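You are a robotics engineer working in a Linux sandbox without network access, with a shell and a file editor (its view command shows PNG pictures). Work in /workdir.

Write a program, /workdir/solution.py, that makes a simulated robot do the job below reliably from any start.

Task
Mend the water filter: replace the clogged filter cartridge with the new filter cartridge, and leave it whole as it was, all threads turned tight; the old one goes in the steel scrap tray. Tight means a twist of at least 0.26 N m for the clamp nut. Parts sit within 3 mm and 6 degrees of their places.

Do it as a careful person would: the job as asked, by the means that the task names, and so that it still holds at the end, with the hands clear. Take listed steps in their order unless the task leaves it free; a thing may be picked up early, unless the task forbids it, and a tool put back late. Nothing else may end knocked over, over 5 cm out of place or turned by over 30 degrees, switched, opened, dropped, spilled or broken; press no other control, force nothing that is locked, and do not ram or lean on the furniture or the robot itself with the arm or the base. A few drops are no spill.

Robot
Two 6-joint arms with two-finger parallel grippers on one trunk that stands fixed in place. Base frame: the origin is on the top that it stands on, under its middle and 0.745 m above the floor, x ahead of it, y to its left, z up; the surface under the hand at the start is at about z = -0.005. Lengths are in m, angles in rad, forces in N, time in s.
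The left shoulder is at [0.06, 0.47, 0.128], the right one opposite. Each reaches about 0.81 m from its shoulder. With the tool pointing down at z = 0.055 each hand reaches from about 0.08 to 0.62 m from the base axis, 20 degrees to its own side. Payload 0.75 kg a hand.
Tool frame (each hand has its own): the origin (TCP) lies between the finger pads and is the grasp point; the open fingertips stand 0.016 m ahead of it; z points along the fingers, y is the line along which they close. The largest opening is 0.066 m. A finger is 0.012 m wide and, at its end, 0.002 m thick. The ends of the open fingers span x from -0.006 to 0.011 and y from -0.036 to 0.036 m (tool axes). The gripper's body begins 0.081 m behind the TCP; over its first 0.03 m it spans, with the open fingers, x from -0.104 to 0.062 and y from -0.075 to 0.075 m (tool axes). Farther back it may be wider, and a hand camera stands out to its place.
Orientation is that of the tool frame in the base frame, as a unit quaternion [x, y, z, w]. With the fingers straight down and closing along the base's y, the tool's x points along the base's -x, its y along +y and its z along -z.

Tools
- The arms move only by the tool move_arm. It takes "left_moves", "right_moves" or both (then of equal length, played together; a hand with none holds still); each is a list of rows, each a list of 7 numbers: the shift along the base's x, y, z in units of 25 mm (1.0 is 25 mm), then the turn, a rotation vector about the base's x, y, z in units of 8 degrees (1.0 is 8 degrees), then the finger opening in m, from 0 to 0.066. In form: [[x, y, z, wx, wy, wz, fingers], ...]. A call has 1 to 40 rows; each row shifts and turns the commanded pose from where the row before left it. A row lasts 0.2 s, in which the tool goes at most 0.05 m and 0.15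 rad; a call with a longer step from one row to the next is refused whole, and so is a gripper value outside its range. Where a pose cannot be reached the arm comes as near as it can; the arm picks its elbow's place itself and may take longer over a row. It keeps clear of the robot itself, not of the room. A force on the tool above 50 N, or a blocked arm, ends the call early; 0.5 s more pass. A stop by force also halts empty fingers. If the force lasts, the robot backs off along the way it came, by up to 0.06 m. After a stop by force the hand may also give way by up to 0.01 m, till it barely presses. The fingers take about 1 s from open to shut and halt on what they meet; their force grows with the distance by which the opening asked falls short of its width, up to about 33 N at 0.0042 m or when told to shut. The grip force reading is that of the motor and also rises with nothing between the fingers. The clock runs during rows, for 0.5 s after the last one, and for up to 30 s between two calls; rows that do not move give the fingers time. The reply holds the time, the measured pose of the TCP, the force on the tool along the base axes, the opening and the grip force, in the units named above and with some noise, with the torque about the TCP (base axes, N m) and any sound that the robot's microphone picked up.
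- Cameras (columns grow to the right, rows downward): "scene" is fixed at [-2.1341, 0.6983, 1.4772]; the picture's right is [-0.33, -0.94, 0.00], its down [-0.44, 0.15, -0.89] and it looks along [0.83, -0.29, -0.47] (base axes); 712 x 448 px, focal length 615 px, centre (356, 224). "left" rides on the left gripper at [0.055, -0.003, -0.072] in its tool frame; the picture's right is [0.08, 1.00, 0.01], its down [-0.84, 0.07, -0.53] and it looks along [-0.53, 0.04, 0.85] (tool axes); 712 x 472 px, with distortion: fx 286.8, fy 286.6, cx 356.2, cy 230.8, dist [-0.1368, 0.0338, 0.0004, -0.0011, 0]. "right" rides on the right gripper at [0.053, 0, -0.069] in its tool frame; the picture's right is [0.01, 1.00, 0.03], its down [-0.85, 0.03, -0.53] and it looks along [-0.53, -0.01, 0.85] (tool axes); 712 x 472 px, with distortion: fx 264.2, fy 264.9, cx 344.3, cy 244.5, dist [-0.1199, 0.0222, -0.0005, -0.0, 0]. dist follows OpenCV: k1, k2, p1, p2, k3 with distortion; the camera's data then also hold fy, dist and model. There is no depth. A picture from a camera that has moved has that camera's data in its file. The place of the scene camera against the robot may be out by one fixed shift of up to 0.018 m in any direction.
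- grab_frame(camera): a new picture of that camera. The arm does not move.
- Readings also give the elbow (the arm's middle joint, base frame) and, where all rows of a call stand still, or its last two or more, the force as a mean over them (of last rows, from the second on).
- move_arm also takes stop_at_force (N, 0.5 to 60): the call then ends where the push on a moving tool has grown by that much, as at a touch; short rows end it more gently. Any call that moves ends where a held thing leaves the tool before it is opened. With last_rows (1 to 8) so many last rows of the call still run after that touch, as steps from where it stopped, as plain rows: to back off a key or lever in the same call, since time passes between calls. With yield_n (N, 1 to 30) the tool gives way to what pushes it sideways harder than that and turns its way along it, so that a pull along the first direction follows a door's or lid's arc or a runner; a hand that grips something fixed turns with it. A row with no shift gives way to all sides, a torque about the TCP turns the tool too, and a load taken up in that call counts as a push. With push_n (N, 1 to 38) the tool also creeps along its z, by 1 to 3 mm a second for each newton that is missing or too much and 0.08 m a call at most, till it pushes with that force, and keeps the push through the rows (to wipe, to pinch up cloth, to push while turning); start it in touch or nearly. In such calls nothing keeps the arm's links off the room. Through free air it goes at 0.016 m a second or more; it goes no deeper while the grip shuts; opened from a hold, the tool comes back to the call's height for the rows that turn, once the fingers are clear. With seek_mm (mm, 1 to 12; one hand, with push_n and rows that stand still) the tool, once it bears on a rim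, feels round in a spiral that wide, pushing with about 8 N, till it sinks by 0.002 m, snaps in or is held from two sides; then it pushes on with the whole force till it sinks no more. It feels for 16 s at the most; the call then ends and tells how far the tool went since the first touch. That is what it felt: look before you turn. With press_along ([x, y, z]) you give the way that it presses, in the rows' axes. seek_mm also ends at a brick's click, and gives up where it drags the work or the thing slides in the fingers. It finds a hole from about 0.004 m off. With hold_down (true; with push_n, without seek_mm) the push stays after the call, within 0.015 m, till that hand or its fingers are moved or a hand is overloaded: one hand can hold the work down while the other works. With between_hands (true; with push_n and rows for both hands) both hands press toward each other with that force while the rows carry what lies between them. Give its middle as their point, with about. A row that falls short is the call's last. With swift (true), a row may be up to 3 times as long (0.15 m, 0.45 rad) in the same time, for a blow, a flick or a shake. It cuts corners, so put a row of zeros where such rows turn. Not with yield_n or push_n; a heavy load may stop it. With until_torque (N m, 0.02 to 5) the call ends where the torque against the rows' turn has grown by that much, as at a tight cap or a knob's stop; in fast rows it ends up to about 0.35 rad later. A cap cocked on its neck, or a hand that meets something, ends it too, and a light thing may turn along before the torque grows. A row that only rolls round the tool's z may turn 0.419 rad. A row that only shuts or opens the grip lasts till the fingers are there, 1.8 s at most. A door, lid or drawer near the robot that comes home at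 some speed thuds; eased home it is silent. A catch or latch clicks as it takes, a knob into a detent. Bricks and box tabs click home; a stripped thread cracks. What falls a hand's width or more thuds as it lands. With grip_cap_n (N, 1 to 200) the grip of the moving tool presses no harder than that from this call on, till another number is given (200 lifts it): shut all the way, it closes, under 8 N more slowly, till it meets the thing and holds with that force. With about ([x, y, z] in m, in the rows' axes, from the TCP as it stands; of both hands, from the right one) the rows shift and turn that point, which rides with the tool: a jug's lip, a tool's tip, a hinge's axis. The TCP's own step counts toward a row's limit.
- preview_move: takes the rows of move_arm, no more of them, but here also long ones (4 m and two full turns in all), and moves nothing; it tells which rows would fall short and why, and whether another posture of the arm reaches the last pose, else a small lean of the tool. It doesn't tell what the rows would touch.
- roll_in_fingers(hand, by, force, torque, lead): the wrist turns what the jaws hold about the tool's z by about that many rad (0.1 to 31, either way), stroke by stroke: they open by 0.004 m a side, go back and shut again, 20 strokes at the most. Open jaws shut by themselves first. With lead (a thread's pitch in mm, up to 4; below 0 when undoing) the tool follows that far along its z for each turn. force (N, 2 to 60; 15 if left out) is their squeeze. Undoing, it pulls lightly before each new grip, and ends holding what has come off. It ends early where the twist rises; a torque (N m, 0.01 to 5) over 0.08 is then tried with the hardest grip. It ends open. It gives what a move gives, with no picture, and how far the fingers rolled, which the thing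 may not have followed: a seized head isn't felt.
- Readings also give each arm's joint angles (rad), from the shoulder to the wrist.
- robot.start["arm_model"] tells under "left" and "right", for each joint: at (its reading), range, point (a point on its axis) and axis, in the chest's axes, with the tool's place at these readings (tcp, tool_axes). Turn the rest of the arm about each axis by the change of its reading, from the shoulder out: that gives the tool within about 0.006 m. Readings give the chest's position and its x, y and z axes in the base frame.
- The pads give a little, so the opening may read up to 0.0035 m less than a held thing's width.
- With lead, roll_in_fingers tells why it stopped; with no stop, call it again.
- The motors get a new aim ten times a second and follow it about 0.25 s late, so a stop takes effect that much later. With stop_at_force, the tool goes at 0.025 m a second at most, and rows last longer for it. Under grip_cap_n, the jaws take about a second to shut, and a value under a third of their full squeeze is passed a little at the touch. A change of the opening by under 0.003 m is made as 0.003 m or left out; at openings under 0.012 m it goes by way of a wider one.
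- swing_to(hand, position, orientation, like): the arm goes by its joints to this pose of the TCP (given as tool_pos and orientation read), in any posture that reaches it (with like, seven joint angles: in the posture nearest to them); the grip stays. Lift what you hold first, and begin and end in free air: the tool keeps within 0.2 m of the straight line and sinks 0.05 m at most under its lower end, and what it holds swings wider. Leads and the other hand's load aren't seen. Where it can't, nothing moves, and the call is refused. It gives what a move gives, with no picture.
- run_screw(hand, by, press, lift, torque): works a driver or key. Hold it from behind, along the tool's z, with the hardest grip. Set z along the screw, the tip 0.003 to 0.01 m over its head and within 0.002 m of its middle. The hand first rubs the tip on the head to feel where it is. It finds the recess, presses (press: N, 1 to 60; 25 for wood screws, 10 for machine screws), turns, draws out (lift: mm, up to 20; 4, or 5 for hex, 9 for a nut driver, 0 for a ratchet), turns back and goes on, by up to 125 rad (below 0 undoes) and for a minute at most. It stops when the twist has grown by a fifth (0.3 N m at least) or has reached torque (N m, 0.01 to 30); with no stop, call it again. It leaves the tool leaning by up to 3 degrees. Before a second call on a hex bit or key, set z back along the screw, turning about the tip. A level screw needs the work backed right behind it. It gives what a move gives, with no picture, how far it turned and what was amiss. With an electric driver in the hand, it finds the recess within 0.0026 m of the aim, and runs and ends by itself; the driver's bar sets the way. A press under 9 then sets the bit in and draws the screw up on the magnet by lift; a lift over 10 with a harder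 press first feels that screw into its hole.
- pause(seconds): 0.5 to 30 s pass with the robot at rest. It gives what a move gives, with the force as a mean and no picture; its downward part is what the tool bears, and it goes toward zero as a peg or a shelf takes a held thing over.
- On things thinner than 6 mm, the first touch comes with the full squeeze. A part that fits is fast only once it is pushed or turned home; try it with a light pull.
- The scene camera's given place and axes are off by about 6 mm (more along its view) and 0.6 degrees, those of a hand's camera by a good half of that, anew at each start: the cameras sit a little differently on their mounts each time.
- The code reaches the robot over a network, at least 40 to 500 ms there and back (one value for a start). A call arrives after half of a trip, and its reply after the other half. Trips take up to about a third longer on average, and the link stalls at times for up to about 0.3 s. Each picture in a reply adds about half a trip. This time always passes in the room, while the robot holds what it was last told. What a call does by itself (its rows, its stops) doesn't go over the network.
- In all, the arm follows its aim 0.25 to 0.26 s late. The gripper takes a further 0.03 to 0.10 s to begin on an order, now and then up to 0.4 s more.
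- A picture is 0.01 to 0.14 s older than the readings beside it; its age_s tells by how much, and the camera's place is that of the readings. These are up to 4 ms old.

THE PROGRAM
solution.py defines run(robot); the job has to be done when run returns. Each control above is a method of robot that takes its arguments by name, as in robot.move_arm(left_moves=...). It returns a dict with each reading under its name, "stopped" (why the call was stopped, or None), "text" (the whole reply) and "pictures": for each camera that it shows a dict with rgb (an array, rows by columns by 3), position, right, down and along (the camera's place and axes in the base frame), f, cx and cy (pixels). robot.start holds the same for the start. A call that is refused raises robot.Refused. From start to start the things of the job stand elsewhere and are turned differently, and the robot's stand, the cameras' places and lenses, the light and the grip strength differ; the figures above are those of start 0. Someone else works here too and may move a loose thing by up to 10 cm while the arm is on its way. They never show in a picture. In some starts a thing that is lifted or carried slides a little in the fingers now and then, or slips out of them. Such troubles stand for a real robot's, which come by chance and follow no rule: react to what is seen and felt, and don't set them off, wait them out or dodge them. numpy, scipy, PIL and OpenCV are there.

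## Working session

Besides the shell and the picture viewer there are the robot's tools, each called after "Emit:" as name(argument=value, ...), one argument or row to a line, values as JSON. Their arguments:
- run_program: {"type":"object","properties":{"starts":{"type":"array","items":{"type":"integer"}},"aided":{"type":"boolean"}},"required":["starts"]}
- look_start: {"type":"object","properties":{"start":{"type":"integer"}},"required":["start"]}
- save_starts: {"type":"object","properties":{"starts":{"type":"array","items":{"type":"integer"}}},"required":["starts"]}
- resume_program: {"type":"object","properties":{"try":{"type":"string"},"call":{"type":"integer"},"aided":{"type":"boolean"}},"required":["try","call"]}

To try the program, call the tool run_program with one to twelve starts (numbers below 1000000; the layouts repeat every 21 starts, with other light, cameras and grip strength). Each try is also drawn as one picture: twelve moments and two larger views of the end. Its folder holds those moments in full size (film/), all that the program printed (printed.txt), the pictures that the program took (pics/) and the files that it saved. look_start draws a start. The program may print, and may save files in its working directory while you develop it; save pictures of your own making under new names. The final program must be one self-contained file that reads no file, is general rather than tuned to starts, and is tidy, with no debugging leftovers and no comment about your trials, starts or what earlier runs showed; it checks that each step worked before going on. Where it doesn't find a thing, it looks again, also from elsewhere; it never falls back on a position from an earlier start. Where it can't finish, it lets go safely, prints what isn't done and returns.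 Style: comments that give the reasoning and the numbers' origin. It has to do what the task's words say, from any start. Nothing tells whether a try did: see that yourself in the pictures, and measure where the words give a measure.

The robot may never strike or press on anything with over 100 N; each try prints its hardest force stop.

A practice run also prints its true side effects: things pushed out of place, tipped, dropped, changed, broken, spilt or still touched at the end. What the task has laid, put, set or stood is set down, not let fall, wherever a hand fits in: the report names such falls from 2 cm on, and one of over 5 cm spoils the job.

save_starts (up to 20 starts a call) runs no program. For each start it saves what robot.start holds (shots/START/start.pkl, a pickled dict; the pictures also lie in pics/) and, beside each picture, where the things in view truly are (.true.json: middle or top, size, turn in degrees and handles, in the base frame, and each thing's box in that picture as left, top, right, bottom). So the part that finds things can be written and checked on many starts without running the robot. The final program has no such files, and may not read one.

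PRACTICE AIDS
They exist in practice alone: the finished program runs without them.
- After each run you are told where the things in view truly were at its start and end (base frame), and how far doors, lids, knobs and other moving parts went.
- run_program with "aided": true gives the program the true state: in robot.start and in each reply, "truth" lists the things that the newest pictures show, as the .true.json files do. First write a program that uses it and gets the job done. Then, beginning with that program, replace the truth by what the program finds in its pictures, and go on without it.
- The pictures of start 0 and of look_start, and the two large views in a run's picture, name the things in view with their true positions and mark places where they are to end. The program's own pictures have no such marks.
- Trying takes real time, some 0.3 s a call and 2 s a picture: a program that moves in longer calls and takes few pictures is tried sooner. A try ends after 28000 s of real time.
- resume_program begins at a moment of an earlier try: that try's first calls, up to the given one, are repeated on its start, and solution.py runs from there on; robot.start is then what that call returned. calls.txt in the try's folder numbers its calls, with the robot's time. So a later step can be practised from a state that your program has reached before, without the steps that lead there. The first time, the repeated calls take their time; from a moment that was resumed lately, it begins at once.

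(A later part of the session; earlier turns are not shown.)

```bash
cd /workdir && ls && cat build.sh final.sh ev.sh && wc -l src/* && cat src/55_things*
```

```text
V.pkl
V2.pkl
V3.pkl
__pycache__
ba.pkl
ba.py
build.sh
drops.py
dv.py
ed.py
ev.sh
exp1.py
exp2.py
exp3.py
expc.py
final.sh
final_v1.py
fit0.py
fit1.py
fit2.py
fit3.py
fitf.py
hm.py
lib0.py
mont.py
mv.py
only_survey.py
pg.py
pics
runs
shots
sl.py
sol_old.py
solution.py
src
src_008
src_009
src_012
src_013
src_017
src_old
start0
summ.py
sv.py
t1.py
t10.py
t11.py
t12.py
t13.py
t14.py
t15.py
t16.py
t2.py
t3.py
t4.py
t5.py
t6.py
t7.py
t8.py
t9.py
tm.py
v
#!/bin/bash
# usage: build.sh [job file(s)]
cd /workdir; cat src/[1-5]*.py ${@:-src/[6-8]*.py} src/90_dev.py > solution.py; python3 -m py_compile solution.py
#!/bin/bash
cd /workdir; cat src/[1-8]*.py | grep -v '#DEV$' > solution.py; python3 -m py_compile solution.py
#!/bin/bash
for d in runs/$1_start*; do echo "-- ${d#runs/} wind: $(grep -h ' wind ' $d/log.txt | awk '{printf "%s ",$5}') seat: $(grep -h MOUNTED $d/log.txt | awk '{printf "%s ",$NF}') stirs $(grep -c STIR $d/log.txt)"; grep -h "MISHAP\|SEARCH\|SHORT\|PASS\|NOTSEEN\|TIGHT" $d/log.txt | grep -v "v19\]" | grep -v "NOTSEEN[a-z ]* 0\.[012]" | sed 's/ [0-9]*s v/ v/; s/  */ /g' | cut -c1-${2:-110} | head -${3:-9}; done
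   113 src/10_geom.py
   152 src/20_shapes.py
   201 src/30_view.py
   252 src/40_arm.py
   128 src/50_survey.py
   177 src/55_things.py
   133 src/58_table.py
   682 src/70_job.py
    28 src/90_dev.py
  1866 total
# ------------------------------------------------------------- loose things

SEEN = 0.6          # the share of a thing's outline that has to lie on edges
LIKELY = 0.9        # the backing that one picture with a share of 0.75 gives
CERTAIN = 1.3       # and that of three such pictures or two clear ones
Find = collections.namedtuple('Find', 'score pose view')


def best_of(finds):
    return max(finds, key=lambda find: find.score)


class Thing:
    """A loose thing: its shape, a test of its colour, and the pose in which it was last seen."""
    # How free a fit is in the thing's place (m), turn (rad), and length and width (shares).
    FREE = (0.01, 0.01, 0.003, 0.03, 0.03, 1e-5, 1e-5, 1e-5)
    REACHES = (10, 6, 4, 3, 2)

    def __init__(self, name, shape, scale, coloured, attitudes):
        self.name, self.shape, self.coloured = name, shape, coloured
        self.size = frame(scale=scale)
        self.corners = scale * np.vstack([piece.corners for piece in shape.pieces])
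        self.radius, self.height = self.corners.max(0)[1:]
        self.middle = frame((0, 0, self.height / 2))
        self.attitudes = [frame(turn=(0, 0, yaw * DEG)) @ frame(turn=(0, lean * DEG, 0)) for lean, yaw in attitudes]
        self.pose = None
        self.false_leads = []       # where it was thought to be, but a close look did not find it
        self.blocked = []           # tool poses in which the fingers did not get round it
        self.lost = False           # it left the fingers at that pose and has not been seen since
        self.sure = True            # once it was lost, false till it is seen from nearby, standing upright

    def centre(self, pose=None):
        return ((self.pose if pose is None else pose) @ self.middle)[:3, 3]

    def refine(self, view, pose, spread=None, reaches=None):
        """Fit a guessed pose to a picture."""
        back = inv(view.camera())

        def moved(values):
            return pose @ self.middle @ frame(values[:3], values[3:6], np.r_[1 + values[6:], 1]) @ inv(self.middle)

        result = fit([(view, self.shape)], lambda values: [back @ moved(values) @ self.size],
                     np.zeros(8), spread or self.FREE, reaches or self.REACHES)
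        found = moved(result.values)
        pixels = view.outline(self.shape, back @ found @ self.size)[1]
        if len(pixels) < 30:
            return Find(0.0, pose, view)
        colour = np.median(view.colours((0.7 * pixels + 0.3 * pixels.mean(0))[None])[0], axis=0)
        DEV['colour'] = colour  #DEV
        return Find(result.support[0] * (1 if self.coloured(*colour) else 0.5), found, view)

    def probes(self, places, steps=(-0.01, 0.0, 0.01)):
        """For each place, some points round where the thing's middle would be."""
        return places[:, None] + grid(steps, steps, self.height / 2).reshape(1, -1, 3)

    def likely(self, view, places):
        """Those of the places at or beside which the picture has this thing's colour rather than table."""
        if not len(places):
            return places
        points = self.probes(places)
        pixels = view.project(points)
        alike = self.coloured(*np.moveaxis(view.colours(pixels), -1, 0))
        return places[np.sum(alike & view.shows(pixels) & ~view.sees_table_through(points), axis=1) >= 2]

    def search(self, view, places, attitudes=None, tries=4):
        """Seek the thing at rest near any of the places, which lie 25 mm apart. The best matches
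        are tried, but none twice and only a few at any one spot."""
        rests = [attitude @ inv(self.middle) for attitude in attitudes or self.attitudes]
        rests = [above(rest, -carry(rest, self.corners)[:, 2].min()) for rest in rests]
        guesses = [frame(place) @ rest @ self.size for place in self.likely(view, places) for rest in rests]
        eye, tried, finds = view.camera()[:3, 3], [], []
        reach = int(view.focal[0] * 0.017 / (eye[2] - self.height)) + 2     # half the diagonal between places
        for score, guess, swung in view.slide(self.shape, guesses, reach):
            if score < 0.25 or len(tried) == tries:
                break
            # Go along the line of sight back to the height at which the thing was thought to rest.
            old, new = (self.centre(pose @ inv(self.size)) - eye for pose in (guess, swung))
            pose = stepped(guess @ inv(self.size), new * old[2] / new[2] - old)
            near = [pose - other for other in tried if norm(self.centre(pose) - self.centre(other)) < 0.03]
            if len(near) < 8 and all(norm(change[:3, 3]) > 0.008 or norm(change[:3, 2]) > 0.1 for change in near):
                tried.append(pose)
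                finds.append(self.refine(view, pose, reaches=(6, 4, 3, 2)))
        return finds

    def polished(self, finds):
        """The two best finds. A middling fit may have caught a neighbouring edge, such as a pleat,
        so it is started again from all round for as long as that helps."""
        steps = [k * np.array(step) for k in (-2, -1, 1, 2)
                 for step in ((3 * MM, 0, 0), (0, 3 * MM, 0), (0, 0, 0, 0, 0, 7 * DEG))]
        results = []
        for find in sorted(finds, key=lambda find: -find.score)[:2]:
            while 0.3 < find.score < 0.85:
                starts = [stepped(find.pose @ self.middle, step) @ inv(self.middle) for step in steps]
                better = best_of([self.refine(find.view, start, reaches=(4, 3, 2)) for start in starts])
                if better.score < find.score + 0.04:
                    break
                find = better
            results.append(find)
        return results

    def backed(self, finds):
        """The finds, best first, each with its score raised by all pictures that show the same place."""
        ranked = []
        for find in finds:
            scores = {other.view: other.score for other in sorted(finds, key=lambda other: other.score)
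                      if norm(self.centre(other.pose) - self.centre(find.pose)) < max(0.014, 0.4 * self.radius)}
            ranked.append(find._replace(score=find.score + sum(score - SEEN for score in scores.values())))
        return sorted(ranked, key=lambda find: -find.score)


class Tray(Thing):
    FREE = (0.01, 0.01, 0.0005, 0.002, 0.002, 0.1, 0.04, 0.04)
    REACHES = (6, 4, 3, 2)

    def __init__(self):
        super().__init__('scrap tray', TRAY, 1.0, lambda r, g, b: True, [(0, yaw) for yaw in range(0, 180, 10)])

    def refine(self, view, pose, spread=None, reaches=None):
        """Many things have four straight edges; the tray also has table round it and none in it."""
        score, pose, _ = super().refine(view, pose, spread, reaches)
        rim = self.shape.pieces[0].rows[None, :, :3]
        inner, outer, below = (carry(pose, rim * scale) for scale in ((0.8, 0.8, 1), (1.25, 1.25, 1), (1.25, 1.25, 0)))
        inside, outside = view.sees_table_through(inner), view.sees_table_through(outer)
        if outside.any():       # the steel mirrors the table's tint, but paler
            inside &= norm(view.tints(inner) - np.median(view.tints(outer)[outside], axis=0), axis=2) < 0.12
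        outside |= view.sees_table_through(below)
        return Find(score - 0.5 * max(0.8 - outside.mean(), 0) - 2 * inside.mean(), pose, view)

    def holds(self, part):
        """Its middle lies 10 mm within the rim, and no higher than that of a standing cartridge."""
        return np.all(np.abs(carry(inv(self.pose), part.centre())) < self.corners[0] + (-0.01, -0.01, 0.012))


class Part(Thing):
    """A part of the filter; all figures are given in mm. seat: the height of its foot on the housing.
    Upright, it is taken with the fingertips at `tips` over its foot, where it has that width; else at
    its waist, where it is widest. bore_at: where its bore begins."""
    # How free a fit is, as in FREE, where more is known about the part.
    ON_ROD = (1e-4, 1e-4, 0.008, 0.001, 0.001, 1e-5, 1e-5, 1e-5)
    LEVEL = (0.002, 0.002, 1e-4, 0.003, 0.003, 1e-5, 1e-5, 1e-5)
    OFFERED = (0.002, 0.002, 0.008, 0.001, 0.001, 1e-5, 1e-5, 1e-5)
    HELD = (0.005, 0.0015, 0.008, 0.008, 0.04, 1e-5, 1e-5, 1e-5)       # the pads set it square across
    # Lean and its direction (degrees). Where both ends are alike, the first half of them will do.
    ATTITUDES = [(lean, yaw) for lean, step in ((0, 360), (45, 45), (90, 22.5), (135, 45), (180, 360))
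                 for yaw in np.arange(0, 360, step)]

    def __init__(self, name, shape, scale, coloured, seat, width, tips, waist, bore_at=0):
        self.reversible = shape in (CARTRIDGE, COLLAR)
        super().__init__(name, shape, scale, coloured, self.ATTITUDES[:len(self.ATTITUDES) // (1 + self.reversible)])
        self.seat, self.width, self.tips, self.waist, self.bore_at = (
            figure * MM * scale for figure in (seat, width, tips, waist, bore_at))
        # The pads' middle lies 2 mm off the tool's axis; only the nut, which is turned, goes on the axis.
        self.hold = frame((2 * MM * (shape is not NUT), 0, TIPS + self.tips), (0, np.pi, 0))

    def reversed(self, pose):
        """The pose with the ends swapped."""
        return pose @ frame((0, 0, self.height), (0, np.pi, 0))


class Bowl(Part):
    """Clear plastic: about a tenth of its outline is too faint to show, and it is the same either way up."""

    def refine(self, view, pose, spread=None, reaches=None):
        score, pose, _ = super().refine(view, pose, spread, reaches)
        if not self.sure and self.bore_shows(view, self.reversed(pose)) > 1.5 * self.bore_shows(view, pose) + 3:
            pose = self.reversed(pose)
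        return Find(score / 0.9, pose, view)

    def bore_shows(self, view, pose):
        """By how many grey levels the bore in the closed end stands out from nearly all that is round it."""
        ring, steps = self.shape.pieces[0].out[::6], np.arange(-3, 4) * MM
        middles = grid(steps, steps, self.bore_at).reshape(-1, 1, 3)
        inner, outer = (view.colours(view.project(carry(pose, middles + radius * MM * ring))) for radius in (2, 7.5))
        change = inner - outer
        return max(np.percentile((change * unit(change.mean(1, keepdims=True))).sum(2), 15, axis=1).max(), 0)
```

```bash
cd /workdir && cat src/58_table* && cat t15.py t16.py
```

```text
# ---------------------------------------------------------- room on the table

class Table:
    """What stands on the table, and how near the hands would come to it."""
    CELL = 5 * MM
    TALLEST = 0.29          # the hands start above everything
    MARGIN = 0.03
    TOUCHING = 3.0
    CORNER = np.array([-0.15, -0.62])
    XS, YS = np.arange(-0.15, 0.7, CELL), np.arange(-0.62, 0.62, CELL)

    def __init__(self, housing, views):
        self.housing, self.level, self.things = housing, housing.table, []
        self.heights = np.full((len(self.XS), len(self.YS)), self.TALLEST, np.float32)
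        self.carve(views)
        self.taken = self.heights > 0
        self.forget(HOUSING, housing.pose)
        self.update()

    def carve(self, views):
        """Air through which a camera sees bare table is free. All else is taken to be filled."""
        for height in np.arange(0, self.TALLEST, 0.01):
            points = grid(self.XS, self.YS, self.level + height)
            for view in views:
                self.heights[view.sees_table_through(points) & (self.heights > height)] = height
        self.heights = cv2.morphologyEx(self.heights, cv2.MORPH_OPEN, np.ones((3, 3)))

    def distances(self, mask):
        """For each cell, how far the nearest one of the mask is."""
        return cv2.distanceTransform((~mask).astype(np.uint8), cv2.DIST_L2, 5) * self.CELL

    def relief(self, shape, pose):
        heights = np.zeros_like(self.heights)
        for piece in shape.pieces:
            corners = carry(pose, piece.corners)
            cells = np.round((corners[:, :2] - self.CORNER) / self.CELL)[:, ::-1].astype(np.int32)
            top = float(corners[:, 2].max() - self.level)
            heights = np.maximum(heights, cv2.fillConvexPoly(0 * heights, cv2.convexHull(cells), top))
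        return heights

    def forget(self, shape, pose):
        """Take a thing whose shape is known out of the rough map."""
        away = self.distances(self.relief(shape, pose) > 0)
        self.heights[away < 0.018] = 0

    def update(self, but=None):
        """Work out, for each cell of air, how far the nearest thing is."""
        reliefs = [self.relief(thing.shape, thing.pose @ thing.size) for thing in self.things if thing is not but]
        heights = np.max([self.heights, self.relief(HOUSING, self.housing.pose), *reliefs], axis=0)
        self.space = self.distances(self.taken | (heights > 0))
        across = np.array([self.distances(heights > z) for z in np.arange(0, self.TALLEST + 0.1, self.CELL)])
        self.room = across = np.minimum(across, 0.1)
        for layers in range(1, 16):
            below = np.concatenate([across[:layers], across[:-layers]])
            self.room = np.minimum(self.room, np.hypot(below, np.float32(layers * self.CELL)))

    def places(self, mask, step=5):
        return grid(self.XS, self.YS, self.level)[::step, ::step][mask[::step, ::step]]

    def crowding(self, arm, pose, opening, carried=()):
        """0 where hand, forearm and carried points (tool frame) keep their distance; TOUCHING for each touch."""
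        fingers = [(0, side * (opening / 2 / MM + out), z, radius) for side in (-1, 1)
                   for out, z, radius in ((1, 12, 4), (6, -5, 9), (10, -25, 16), (15, -55, 25))]
        body = [(x, y, -96, 15) for x in (-90, -45, 0, 47) for y in (-60, 0, 60)]
        balls = np.array(fingers + body + [(55, 0, -70, 18), (0, 0, -170, 60)]) * MM      # camera and wrist
        wrist = carry(pose, arm.wrist)
        back = arm.shoulder - wrist
        slope = np.arctan2(back[2], norm(back[:2])) + np.arccos(min(norm(back) / arm.length, 1))
        forearm = wrist + np.outer((0.05, 0.1, 0.15), np.r_[unit(back[:2]) * np.cos(slope), np.sin(slope)])
        points = np.vstack([carry(pose, [*balls[:, :3], *carried]), forearm])
        radii = np.r_[balls[:, 3], np.zeros(len(carried)), [0.04] * 3]
        cells = np.round((points - (*self.CORNER, self.level)) / self.CELL).astype(int)[:, (2, 0, 1)]
        room = self.room[tuple(np.clip(cells, 0, np.array(self.room.shape) - 1).T)] - radii
        near, touching = np.maximum(1 - room / self.MARGIN, 0), np.maximum(1 - room / 0.004, 0)
        return np.sum(near ** 2 + (self.TOUCHING - 1) * touching)

    def cost(self, arm, pose, opening, hover=0.0):
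        """Crowding, and lack of reach. The robot keeps the gripper's body 0.175 m from the shoulder's axis."""
        if abs(arm.wrist_turn(pose)) > 155 * DEG:
            return np.inf
        cramped = 0.175 - norm((carry(pose, (-0.03, 0, -0.11)) - arm.shoulder)[:2])
        return self.crowding(arm, pose, opening) + 150 * max(arm.overreach(above(pose, hover)), cramped, 0)

    def best_yaw(self, arm, position, opening, liking=0.02, step=15, pitch=0.0):
        """The cost and heading with the most room for a hand here; by liking, the camera looks ahead."""
        return min((self.cost(arm, tool_pose(position, yaw, pitch), opening) + liking * abs(yaw), yaw)
                   for yaw in np.arange(-180, 180, step) * DEG)

    def depth_in_housing(self, points):
        """How far within the housing's block the points lie, along each of its axes."""
        block, local = HOUSING.pieces[0].corners, carry(inv(self.housing.pose), points)
        return np.minimum(local - block.min(0), block.max(0) - local)

    def floors(self, places):
        """The places, raised to the housing's top where they lie within its outline."""
        on_top = self.depth_in_housing(places)[:, :2].min(1) > 0
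        return np.c_[places[:, :2], np.where(on_top, self.housing.pose[2, 3], self.level)]

    def possible(self, thing, finds):
        """Those of the finds that have the thing sunk neither into the housing nor into the table."""
        placed = [(find, carry(find.pose, thing.corners)) for find in finds]
        return [find for find, corners in placed
                if self.depth_in_housing(corners).min(1).max() < 0.008 and corners[:, 2].min() > self.level - 0.018]

    def travel(self, arm, goal):
        """Up, across and down to the goal, no higher than the things in the way ask for."""
        self.update(but=arm.part)
        carried = carry(arm.held, arm.part.corners[::len(arm.part.corners) // 24]) if arm.part else ()

        def crowding(poses):
            return np.array([self.crowding(arm, pose, max(arm.opening, arm.fingers), carried) for pose in poses])

        def climb(pose, top):
            """A leaning hand straightens in the upper half of its way."""
            stops = above(pose, (top - pose[2, 3]) / 2), tool_pose((*pose[:2, 3], top), heading(pose))
            return [pose] + [arm.within_reach(stop) for stop in stops]

        lowest, choices = max(arm.pose[2, 3], goal[2, 3]), []
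        for height in np.arange(lowest, max(0.36, lowest + MM), 0.02):
            up, down = climb(arm.pose, height), climb(goal, height)[::-1]
            choices.append((crowding(arm.way(up + down)[1:-1]).sum() + 5 * (height - lowest), height, up, down))
        _, _, up, down = min(choices)
        log('  travel', arm.side, mm(goal[:3, 3]), round(heading(goal) / DEG), 'cost %.2f height %.3f' % min(choices)[:2])  #DEV
        descent = arm.way(down)
        tight = crowding(descent) > self.TOUCHING
        if not tight[-1]:
            return arm.go(*up[1:], *down)
        log('  TIGHT', crowding(descent).round(1))  #DEV
        arm.go(*up[1:], *descent[:max(tight.argmax(), 1)])      # feel the rest of the way
        if arm.sink(goal, touch=2 * TOUCH) > 0.01:
            raise OutOfReach('something is in the way of the %s hand' % arm.side)


from t11 import *
import json
ims=[]
j,V=prepare('016_start5'); v=V[79]; t=j.new; t.sure=False
f=best_of(t.search(v,t.probes(np.array([[0.3235,-0.0954,j.table.level]]),(-0.012,0.012))[0]*(1,1,0)+(0,0,j.table.level),tries=10)+[Find(0,t.pose,v)]); print(round(f.score,2),mm(t.centre(f.pose)))
ims.append(draw(v,[(t.shape,inv(v.camera())@f.pose@t.size)],3,(295,45,160,160)))
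j,V=prepare('014_start18'); t=j.old; t.sure=False
for n,px,k in (('263_left',(385,150),3),('310_right',(350,200),3),('246_left',(393,140),6),('248_left',(390,95),6),('251_left',(354,95),6)):
    p=json.load(open(f'runs/017_start102/pics/{n}.json')); p['rgb']=cv2.imread(f'runs/017_start102/pics/{n}.png')[:,:,::-1]
    arm=j.arms['right' in n]; arm.errors*=0; w=View(arm,p); w.blocked*=0; find_table_looks(arm,[w])
    c=w.camera(); r=c[:3,:3]@w.ray(np.array(px,float)); q=c[:3,3]+r*(0.022-c[2,3])/r[2]; q[2]=0
    s=Part.refine; out=[]
    def S(view,pose,*a,**k):
        f=s(t,view,pose,*a,**k); out.append((f,DEV['colour'])); return f
    t.refine=S; t.search(w,q[None],tries=8)
    f=best_of([f for f,c in out]); print(n,mm(t.centre(f.pose)),[(round(float(f.score),2),round(tilt(f.pose)/DEG)) for f,c in sorted(out,key=lambda o:-o[0].score)[:3]],len(out),out[0][1])
    h=240//k; ims.append(draw(w,[(t.shape,inv(c)@f.pose@t.size)],k,(px[0]-h,px[1]-h,2*h,2*h),0.6))
mont(ims,'v/a.png',6,0.55)
# redo the logged close looks that failed or were unsure
from t11 import *
for r in sys.argv[1:]:
    L=[l for l in open(f'runs/{r}/log.txt') if 'UNSURE centre' in l and 'tray' not in l]
    L=[l for l in L if float(re.search(r'[a-z] (-?[\d.]+) \[',l)[1])<0.85]
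    if not L: continue
    j,V=prepare(r)
    for l in L[:6]:
        i=int(re.search(r' v(\d+)\]',l)[1]); t=[t for t in j.table.things if t.name in l[:60]][0]; t.sure=False
        c=np.array(re.search(r'centre \[([^]]*)\]',l)[1].split(),float)*MM; c-=np.array(re.search(r'moved \[([^]]*)\]',l)[1].split(),float)*MM
        t.pose=frame(c)@inv(t.middle); j.look=lambda arm:V[i]; V[i].fits=[]; t0=time.time(); ok=j.spot(V[i].arm,t)
        nm={'new cartridge':'filter cartridge','clogged cartridge':'clogged filter cartridge'}.get(t.name,t.name)
        tr=[x for x in V[i].truth if x['name']==nm and 'centre' in x]
        new=re.search(r'[a-z] (-?[\d.]+) \[',DEV['log'][-1])[1]; old=re.search(r'[a-z] (-?[\d.]+) \[',l)[1]
        off=tr and round(norm((tr[0]['centre']-c)[:2])*1000)
        if ok or (tr and off<25): print(r,i,t.name[:9],old,'->',new,'off',off,ok and (tr and round(norm(tr[0]['centre']-t.centre())*1000),round(tilt(t.pose)/DEG),tr and tr[0]['tilt']))
```

```bash
cd /workdir && sed -n 1,330p src/70_job.py
```

```text
# ------------------------------------------------------------------ the job

class Grasp(collections.namedtuple('Grasp', 'cost pose way rise width opening')):
    """The tool comes to its pose along `way`; the part then rises so far over the fingertips."""

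    def clear_by(self, distance):
        return stepped(self.pose, -(self.rise + distance) * self.way)


class Job:
    # Where the left hand looks round from (x, y, z, heading in degrees); the right one mirrors it.
    # All lie at about the height at which the hands start. The last is out of the other hand's way.
    LOOKOUTS = ((0.15, 0.08, 0.31, 0), (0.27, 0.11, 0.31, -60), (0.22, 0.10, 0.31, -160), (0.33, 0.22, 0.34, -150),
                (0.20, 0.30, 0.33, -90), (0.09, 0.26, 0.34, 0), (0.22, 0.29, 0.35, 0))
    HOVER = 0.03                # how high the hand stops over what it is about to touch
    MEETING = (0.26, 0, 0.36)   # where the hands pass a part: midway, and over everything
    SQUARE = 8 * DEG            # a part that slants more in the fingers is set down and taken anew
    TOPPLED = 75 * DEG          # from this slant on there is room for the other hand to take it
    LEAN = 35 * DEG             # the gripper's body stays above the fingertips up to this lean
    STRETCH = 0.09              # how much farther a hand reaches that leans outward
    TIGHT = 0.26                # N m, as the task asks
    PITCH = 1.25 * MM           # of the rod's M8 thread
    THREAD_START = 97 * MM      # the nut's foot, over the housing, when it rests loose on the thread
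    SWING = 135 * DEG           # of the wrist to either side in a stroke; its range ends at 175 degrees
    STROKES = 20                # over twice what the thread's 7 mm take

    def __init__(self, robot):
        self.robot = robot
        self.arms = [Arm(robot, 'left'), Arm(robot, 'right')]
        self.housing = self.table = None
        self.active = None          # the hand that may be away from its own side
        self.twist = 0              # the most that the nut has borne (N m)
        self.to_do = ['the whole job']

    # ---- finding things

    def lookout(self, arm, index, turn=0):
        x, y, z, yaw = self.LOOKOUTS[index]
        return tool_pose((x, y * arm.sign, z), (yaw + turn) * arm.sign * DEG)

    def viewpoint(self, arm, target, turn, back=0.0):
        """A pose at the lookouts' height, away from trunk, shoulder and tall things, from which the target
        shows clear of the fingers. The wrist has that turn (degrees), and the hand stands back by so much."""
        height, choices = 0.34 if arm.part else 0.3, []
        over = tool_pose(target, arm.bearing(frame(target)) + arm.sign * turn * DEG)
        for aside in (-0.4, 0.4) if arm.part else (0,):     # a held part hides what is straight ahead
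            x, y = np.clip(carry(over, (back, -height * aside, 0))[:2], (0.15, -0.3), (1, 0.3))
            pose = arm.within_reach(tool_pose((x, y, height), heading(over)))
            gaze = unit(pose[:3, :3] @ (-np.tan(18 * DEG), aside, 1))
            lean = 1.2 * np.cross(gaze, unit(target - (pose @ arm.mount())[:3, 3]))     # leaning also shifts the camera
            choices.append((lean, pose))
        lean, pose = min(choices, key=lambda choice: norm(choice[0]))
        pose = stepped(pose, np.r_[0, 0, 0, lean / max(1, norm(lean) / (20 * DEG))])
        crowded = self.table is not None and self.table.crowding(arm, above(pose, 0.3 - height), OPEN) > 0.5
        return arm.within_reach(above(pose, 0.05 * crowded))

    def survey(self):
        """Look round with both hands, calibrate them on the housing, and map the table."""
        self.arms[0].go(self.lookout(self.arms[0], -1))
        views = []
        for turn in (0, -25, 25):
            for arm in self.arms[::-1]:
                for index in range(len(self.LOOKOUTS)):
                    arm.go(self.lookout(arm, index, turn))
                    views.append(arm.look())
                find_mount(arm, views[-len(self.LOOKOUTS):])
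                find_table_looks(arm, views[-len(self.LOOKOUTS):])
            self.housing = housing = Housing.find(views[::-1])
            if housing:
                break
        else:
            raise Trouble('the filter was not found')
        housing.add_views(views)
        self.worker, self.helper = sorted(self.arms, key=lambda arm: norm(arm.shoulder - housing.pose[:3, 3]))
        middle, closer = carry(housing.pose, (0.04, 0, 0)), []
        for arm in (self.helper, self.worker):
            for turn in (-70, 0, 70):
                arm.go(self.viewpoint(arm, middle, turn))
                closer.append(arm.look())
            if arm is self.helper:
                arm.go(self.lookout(arm, -1))
        housing.add_views(closer)
        self.active, self.views = self.worker, views + closer
        self.table = Table(housing, self.views)

    def take_stock(self):
        """Describe the parts, and find the tray and the new cartridge among the things of their size.
        The figures follow from the shapes; the colour tests are wide, for light and colours vary."""
        scale, table = self.housing.scale, self.table
        self.nut = Part('clamp nut', NUT, scale, lambda r, g, b: (g < 70) & (r < 1.5 * b + 8),      # black
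                        seat=90, width=36, tips=3, waist=14)
        self.collar = Part('sealing collar', COLLAR, scale, lambda r, g, b: (r > 2.3 * b + 40) & (r > g),   # orange
                           seat=77, width=28, tips=2.5, waist=6.5)
        self.bowl = Bowl('filter bowl', BOWL, scale, lambda r, g, b: (r < 1.9 * b) & (g > 45),      # clear
                         seat=0, width=58, tips=50, waist=33, bore_at=72)
        self.baffle = Part('baffle disc', BAFFLE, scale, lambda r, g, b: (g > 1.4 * r) & (g > b),   # green
                           seat=55, width=24, tips=7.5, waist=2.5)
        self.old = Part('clogged cartridge', CARTRIDGE, scale, lambda r, g, b: (r > 1.55 * b) & (r > g),    # brown
                        seat=0, width=44, tips=28, waist=20)
        self.new = Part('new cartridge', CARTRIDGE, scale, lambda r, g, b: (r < 1.7 * b) & (g > 45),        # white
                        seat=0, width=44, tips=28, waist=20)
        self.tray = Tray()
        table.things = [self.old, self.baffle, self.bowl, self.collar, self.nut]
        for part in table.things:
            part.pose = self.on_rod(part.seat)
        depth = table.distances(~table.taken)
        unknown = table.relief(HOUSING, self.housing.pose) == 0
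        for thing, attitudes in ((self.tray, None), (self.new, self.new.attitudes[:1])):
            places = self.in_range(table.places(unknown & (np.abs(depth - thing.radius - 0.006) < 0.024)))
            self.seek(thing, [find for view in self.views for find in thing.search(view, places, attitudes)])
            log('FOUND', thing.name, mm(thing.pose[:3, 3]), truth('tray') if thing is self.tray else truth('filter cartridge'))  #DEV
            table.forget(thing.shape, thing.pose @ thing.size)
            table.things.append(thing)
        table.update()
        self.rod_yaw = table.best_yaw(self.worker, self.on_rod(self.new.tips + TIPS)[:3, 3], OPEN, 0.5)[1]
        log('rod yaw', self.rod_yaw / DEG)  #DEV
        del self.views

    def in_range(self, places):
        """Those of the places that lie beyond an arm's foot and within its farthest reach over the table."""
        near = np.min([norm((places - arm.shoulder)[:, :2], axis=1) for arm in self.arms], axis=0)
        return places[(near > 0.1) & (near < 0.66)]

    def other(self, arm):
        return self.helper if arm is self.worker else self.worker

    def on_rod(self, height):
        return frame(self.housing.pose[:3, 3] + (0, 0, height))

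    def foot(self, part):
        """How high the part stands over the housing."""
        return (part.pose - self.housing.pose)[2, 3]

    def is_on_rod(self, part):
        return norm((part.pose - self.housing.pose)[:2, 3]) < 0.008

    def look(self, arm):
        """A picture in which to find a thing, where the rod and the gauge may hide some of it."""
        view = arm.look()
        view.covers.append((HOUSING, inv(view.camera()) @ self.housing.pose))
        return view

    def spot(self, arm, thing):
        """One close look: is the thing where it is thought to be, or just beside that place?"""
        view = self.look(arm)
        if thing.sure and self.is_on_rod(thing):
            # Its height shows best if it is held to the rod's axis; then allow for the play of its bore.
            find = thing.refine(view, self.on_rod(self.foot(thing)), thing.ON_ROD, (6, 4, 3, 2))
            find = thing.refine(view, find.pose, thing.LEVEL, (3, 2))
        else:
            find = thing.refine(view, thing.pose)
        if find.score < SEEN or not thing.sure:
            thing.sure = False
            places, attitudes = self.table.floors(thing.probes(thing.centre()[None], (-0.012, 0.012))[0]), None
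            if self.is_on_rod(thing):
                places, attitudes = self.on_rod(thing.seat)[None, :3, 3], thing.attitudes[:1]
            finds = self.table.possible(thing, [find] + thing.search(view, places, attitudes, tries=10))
            find = best_of([find._replace(score=0)] + thing.polished(finds))
        log('  spot' if find.score > SEEN else '  NOTSEEN', thing.name, round(find.score, 2), mm(find.pose[:3, 3]), 'moved', mm(thing.centre(find.pose) - thing.centre()), 'tilt %.1f' % (tilt(find.pose) / DEG), DEV.get('colour') if thing.sure else 'UNSURE centre %s %s' % (mm(thing.centre(find.pose)), truth(thing.name.split()[-1]))); show(thing, find)  #DEV
        if find.score > SEEN:
            thing.pose, thing.sure, thing.lost = find.pose, tilt(find.pose) < 2 * self.SQUARE, False
        return find.score > SEEN

    def seek(self, thing, finds=()):
        """Look closely where the thing was, then over the whole table from one lookout after another,
        and closely again at whatever may be it, till several pictures agree."""
        if len(thing.false_leads) > 3:
            raise Trouble('the %s was not found' % thing.name)
        finds, checked, views = [find for find in finds if find.score > SEEN], [], []
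        lookouts = [(arm, self.lookout(arm, index))
                    for arm in (self.active, self.other(self.active)) for index in range(len(self.LOOKOUTS))]
        while True:
            ranked = thing.backed(finds)
            leads = [thing.centre(find.pose) for find in ranked
                     if len(checked) < 8 and find.score > (LIKELY if lookouts else SEEN + 0.1)]
            log('    leads', [(round(float(f.score), 2), mm(thing.centre(f.pose)).tolist(), round(tilt(f.pose) / DEG)) for f in ranked if f is ranked[0] or norm((f.pose - ranked[0].pose)[:2, 3]) > 0.07][:2])  #DEV
            if thing.pose is not None:
                leads.insert(0, thing.centre())
            leads = [lead for lead in leads if all(norm((lead - other)[:2]) > 0.05 for other in checked)]
            if ranked and ranked[0].score > (CERTAIN if leads or lookouts else LIKELY):
                thing.pose, thing.sure, thing.lost = ranked[0].pose, False, False
                log('  SEARCH', thing.name, len(checked), len(lookouts), round(ranked[0].score, 2), mm(thing.centre()), round(tilt(thing.pose) / DEG), truth(thing.name.split()[-1]))  #DEV
                return
            if leads:
                checked.append(np.r_[leads[0][:2], self.table.level])
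                arm = min(self.arms, key=lambda hand: norm(hand.shoulder - leads[0]) - 0.15 * (hand is self.active))
                posts = [(arm, self.viewpoint(arm, checked[-1], turn, 0.06)) for turn in (70, 0, -70)]
            elif lookouts:
                posts = [lookouts.pop(0)]
            else:
                raise Trouble('the %s was not found' % thing.name)
            fresh = len(views)
            for arm, pose in posts:
                with contextlib.suppress(OutOfReach):
                    self.travel(arm, pose)
                    views.append(self.look(arm))
            self.table.carve(views[fresh:])
            for view in views[fresh:]:
                finds += self.scan(view, thing, views)

    def scan(self, view, thing, views):
        """Search a picture for a lost thing, wherever none of the views shows bare table. Most likely it
        lies where the table was bare before; among other things' edges it has to match better."""
        table, span = self.table, np.array([-thing.radius, thing.radius])
        table.update(but=thing)
        others = thing.false_leads + [other.centre() for other in table.things
                                      if other not in (thing, self.tray) and not self.is_on_rod(other)]
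        groups = [(table.places(table.heights < 0.15), 0)]
        if thing is not self.tray:
            among = table.floors(table.places((table.space < 0.008) & (table.heights < 0.1)))
            groups = [(table.places(table.space >= 0.008), 0),
                      (np.vstack([among, self.on_rod(thing.seat)[:3, 3]]), 0.15)]
        for places, doubt in groups:
            filled = ~np.any([other.sees_table_through(thing.probes(places)) for other in views], axis=0)
            whole = view.shows(view.project(thing.probes(places, span))).all(1)
            whole &= ~view.covered(carry(inv(view.camera()) @ thing.middle, places))
            steep = norm((places - view.camera()[:3, 3])[:, :2], axis=1) < 0.48 - doubt
            places = self.in_range(places[whole & steep & (filled.sum(1) >= min(thing.radius // 0.005, 7))])
            finds = table.possible(thing, thing.search(view, places, tries=20))
            finds += [] if doubt else thing.polished(finds)
            finds = [find._replace(score=find.score - doubt) for find in finds if find.score - doubt > SEEN
                     and all(norm(thing.centre(find.pose) - other) > 0.018 for other in others)]
            if finds:
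                break
        [show(thing, f) for f in sorted(finds, key=lambda f: f.score)]  #DEV
        return finds

    def locate(self, arm, thing):
        """True if it was seen without the hand having to move."""
        found = self.spot(arm, thing)
        if not found:
            self.seek(thing)
        return found

    def check_hold(self, arm):
        """Measure how the part sits in the fingers."""
        view, part = arm.look(), arm.part
        tool = view.tool()
        find = part.refine(view, tool @ arm.held, part.HELD, (6, 4, 3, 2))
        if find.score < 0.8:
            guesses = [tool @ frame((0, 0, slid), (0, turned, 0)) @ arm.held @ part.size
                       for slid in np.arange(-3, 19, 3) * MM for turned in np.arange(-30, 31, 6) * DEG]
            find = best_of([find] + [part.refine(view, guess @ inv(part.size), part.HELD, (4, 3, 2))
                                     for _, (_, _, guess) in zip(range(3), view.slide(part.shape, guesses, 16))])
        held = inv(tool) @ find.pose; log('  held', part.name, round(find.score, 2), mm((held - part.hold)[:3, 3]), 'change', mm((held - arm.held)[:3, 3]), 'tilt', (held[:2, 2] / DEG).round(1), 'open', mm(arm.opening - part.width)); show(part, find)  #DEV
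        if find.score > 0.45:
            arm.held = inv(tool) @ find.pose
        return view

    # ---- carrying things

    def travel(self, arm, goal):
        """One hand works at a time; the other waits on its own side."""
        if self.active is not arm:
            self.table.travel(self.active, self.lookout(self.active, -1))
            self.active = arm
        self.table.travel(arm, goal)

    @staticmethod
    def tool_for(place, yaw, held):
        """The tool's pose that has a part, held like this, upright at that place."""
        square = frame(held[:3, 3], np.cross(DOWN, held[:3, 2])) @ frame(turn=(0, np.pi, 0))
        return frame(place[:3, 3], (0, 0, yaw)) @ inv(square)

    def overreach(self, arm, part, place):
        """By how much the arm falls short of hovering, fingers down, over a part that stands there."""
        return arm.overreach(tool_pose(place[:3, 3] + (0, 0, part.height + TIPS + self.HOVER), 0))

    def plan_grasp(self, arm, part):
        """Choose how to take a part as it stands or lies. The hand leans only where its reach or the
        things round about ask for it, for a part taken aslant has to be set down and taken anew."""
        floor = max(carry(part.pose, part.corners)[:, 2].min(), self.table.level)
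        yaws, rolls, pitches = np.arange(-180, 180, 15), [0], [0, 7, -7, 15, -15, 25, -25, 33, -33]
        if tilt(part.pose) < 25 * DEG:
            depth = min((part.height - part.tips) / 2, 9 * MM)      # from the pads' hold to the fingertips
            hold, width = carry(part.pose, (0, 0, part.tips + depth)), part.width
        else:
            hold, width = carry(part.pose, (0, 0, part.waist)), 2 * part.radius
            depth = min(hold[2] - floor - 3 * MM, 9 * MM)
        if self.is_on_rod(part):
            yaws, pitches = [self.rod_yaw / DEG], [0]
        elif 25 * DEG < tilt(part.pose) < 155 * DEG:
            yaws = np.arctan2(part.pose[1, 2], part.pose[0, 2]) / DEG + np.array([0, 180])
            rolls = [0, 12, -12, 24, -24] if abs(part.pose[2, 2]) < 0.2 else rolls
        choices = []
        for yaw, roll, pitch, spare in itertools.product(yaws, rolls, pitches, (0.02, 0.01)):
            base, opening = frame(hold, (0, 0, yaw * DEG)) @ frame(turn=(roll * DEG, 0, 0)), min(width + spare, OPEN)
            pose = base @ tool_pose((0, 0, 0), 0, pitch * DEG) @ frame((-part.hold[0, 3], 0, depth - TIPS))
            if roll and hold[2] - depth * base[2, 2] - abs(base[2, 1]) * opening / 2 < floor:
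                continue
            rise = carry(inv(base) @ part.pose, part.corners)[:, 2].max() + depth
            cost = (self.table.cost(arm, pose, opening, rise + self.HOVER) + 0.02 * abs(wrapped(yaw * DEG))
                    + 0.04 * (abs(pitch) + abs(roll)) + (abs(pitch) * DEG > self.SQUARE) + 0.7 * (spare < 0.02)
                    + 10 * sum(norm(gap(pose, other) / ([0.02] * 3 + [0.4] * 3)) < 1 for other in part.blocked))
            choices.append(Grasp(cost, pose, -base[:3, 2], rise, width, opening))
        return min(choices, key=lambda grasp: grasp.cost)

    def pick(self, arm, part):
        """Take a part off the table or the rod, unless it turns out to be somewhere else."""
        self.table.update(but=part)
        planned, expected, doubted = self.plan_grasp(arm, part), part.centre(), not part.sure
        arm.fingers = planned.opening
        try:
            self.travel(arm, planned.clear_by(self.HOVER))
        except OutOfReach:
            part.blocked.append(planned.pose)
            raise
        if not self.spot(arm, part):
            part.false_leads += [expected] * doubted
            return self.seek(part)
        part.false_leads.clear()
        if norm(part.centre() - expected) > 0.015:
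            return
        self.table.update(but=part)
        grasp = self.plan_grasp(arm, part)
        log('  grasp %.2f yaw %.0f lean %.0f' % (grasp.cost, heading(grasp.pose) / DEG, 180 - tilt(grasp.pose) / DEG), grasp.way, mm(grasp.opening - grasp.width))  #DEV
        arm.fingers = grasp.opening
        if norm(gap(grasp.pose, planned.pose)[3:]) > 5 * DEG:
            self.travel(arm, grasp.clear_by(self.HOVER))
        arm.trim(grasp.clear_by(3 * MM), min((grasp.opening - grasp.width) / 6, 1.2 * MM), 3 * MM)
        if arm.sink(grasp.pose, way=grasp.way) > 3 * MM:
            part.blocked += [grasp.pose] * (not self.is_on_rod(part))
            arm.go(grasp.clear_by(3 * MM))
            raise Mishap('the fingers did not get round the %s' % part.name)
        arm.seize(part, grasp.width)
        self.lift(arm, self.is_on_rod(part))

    def lift(self, arm, off_rod):
        """Straight up. Friction keeps a rising hand up to 10 mm under its command."""
        foot = (arm.pose @ arm.held)[2, 3]
```

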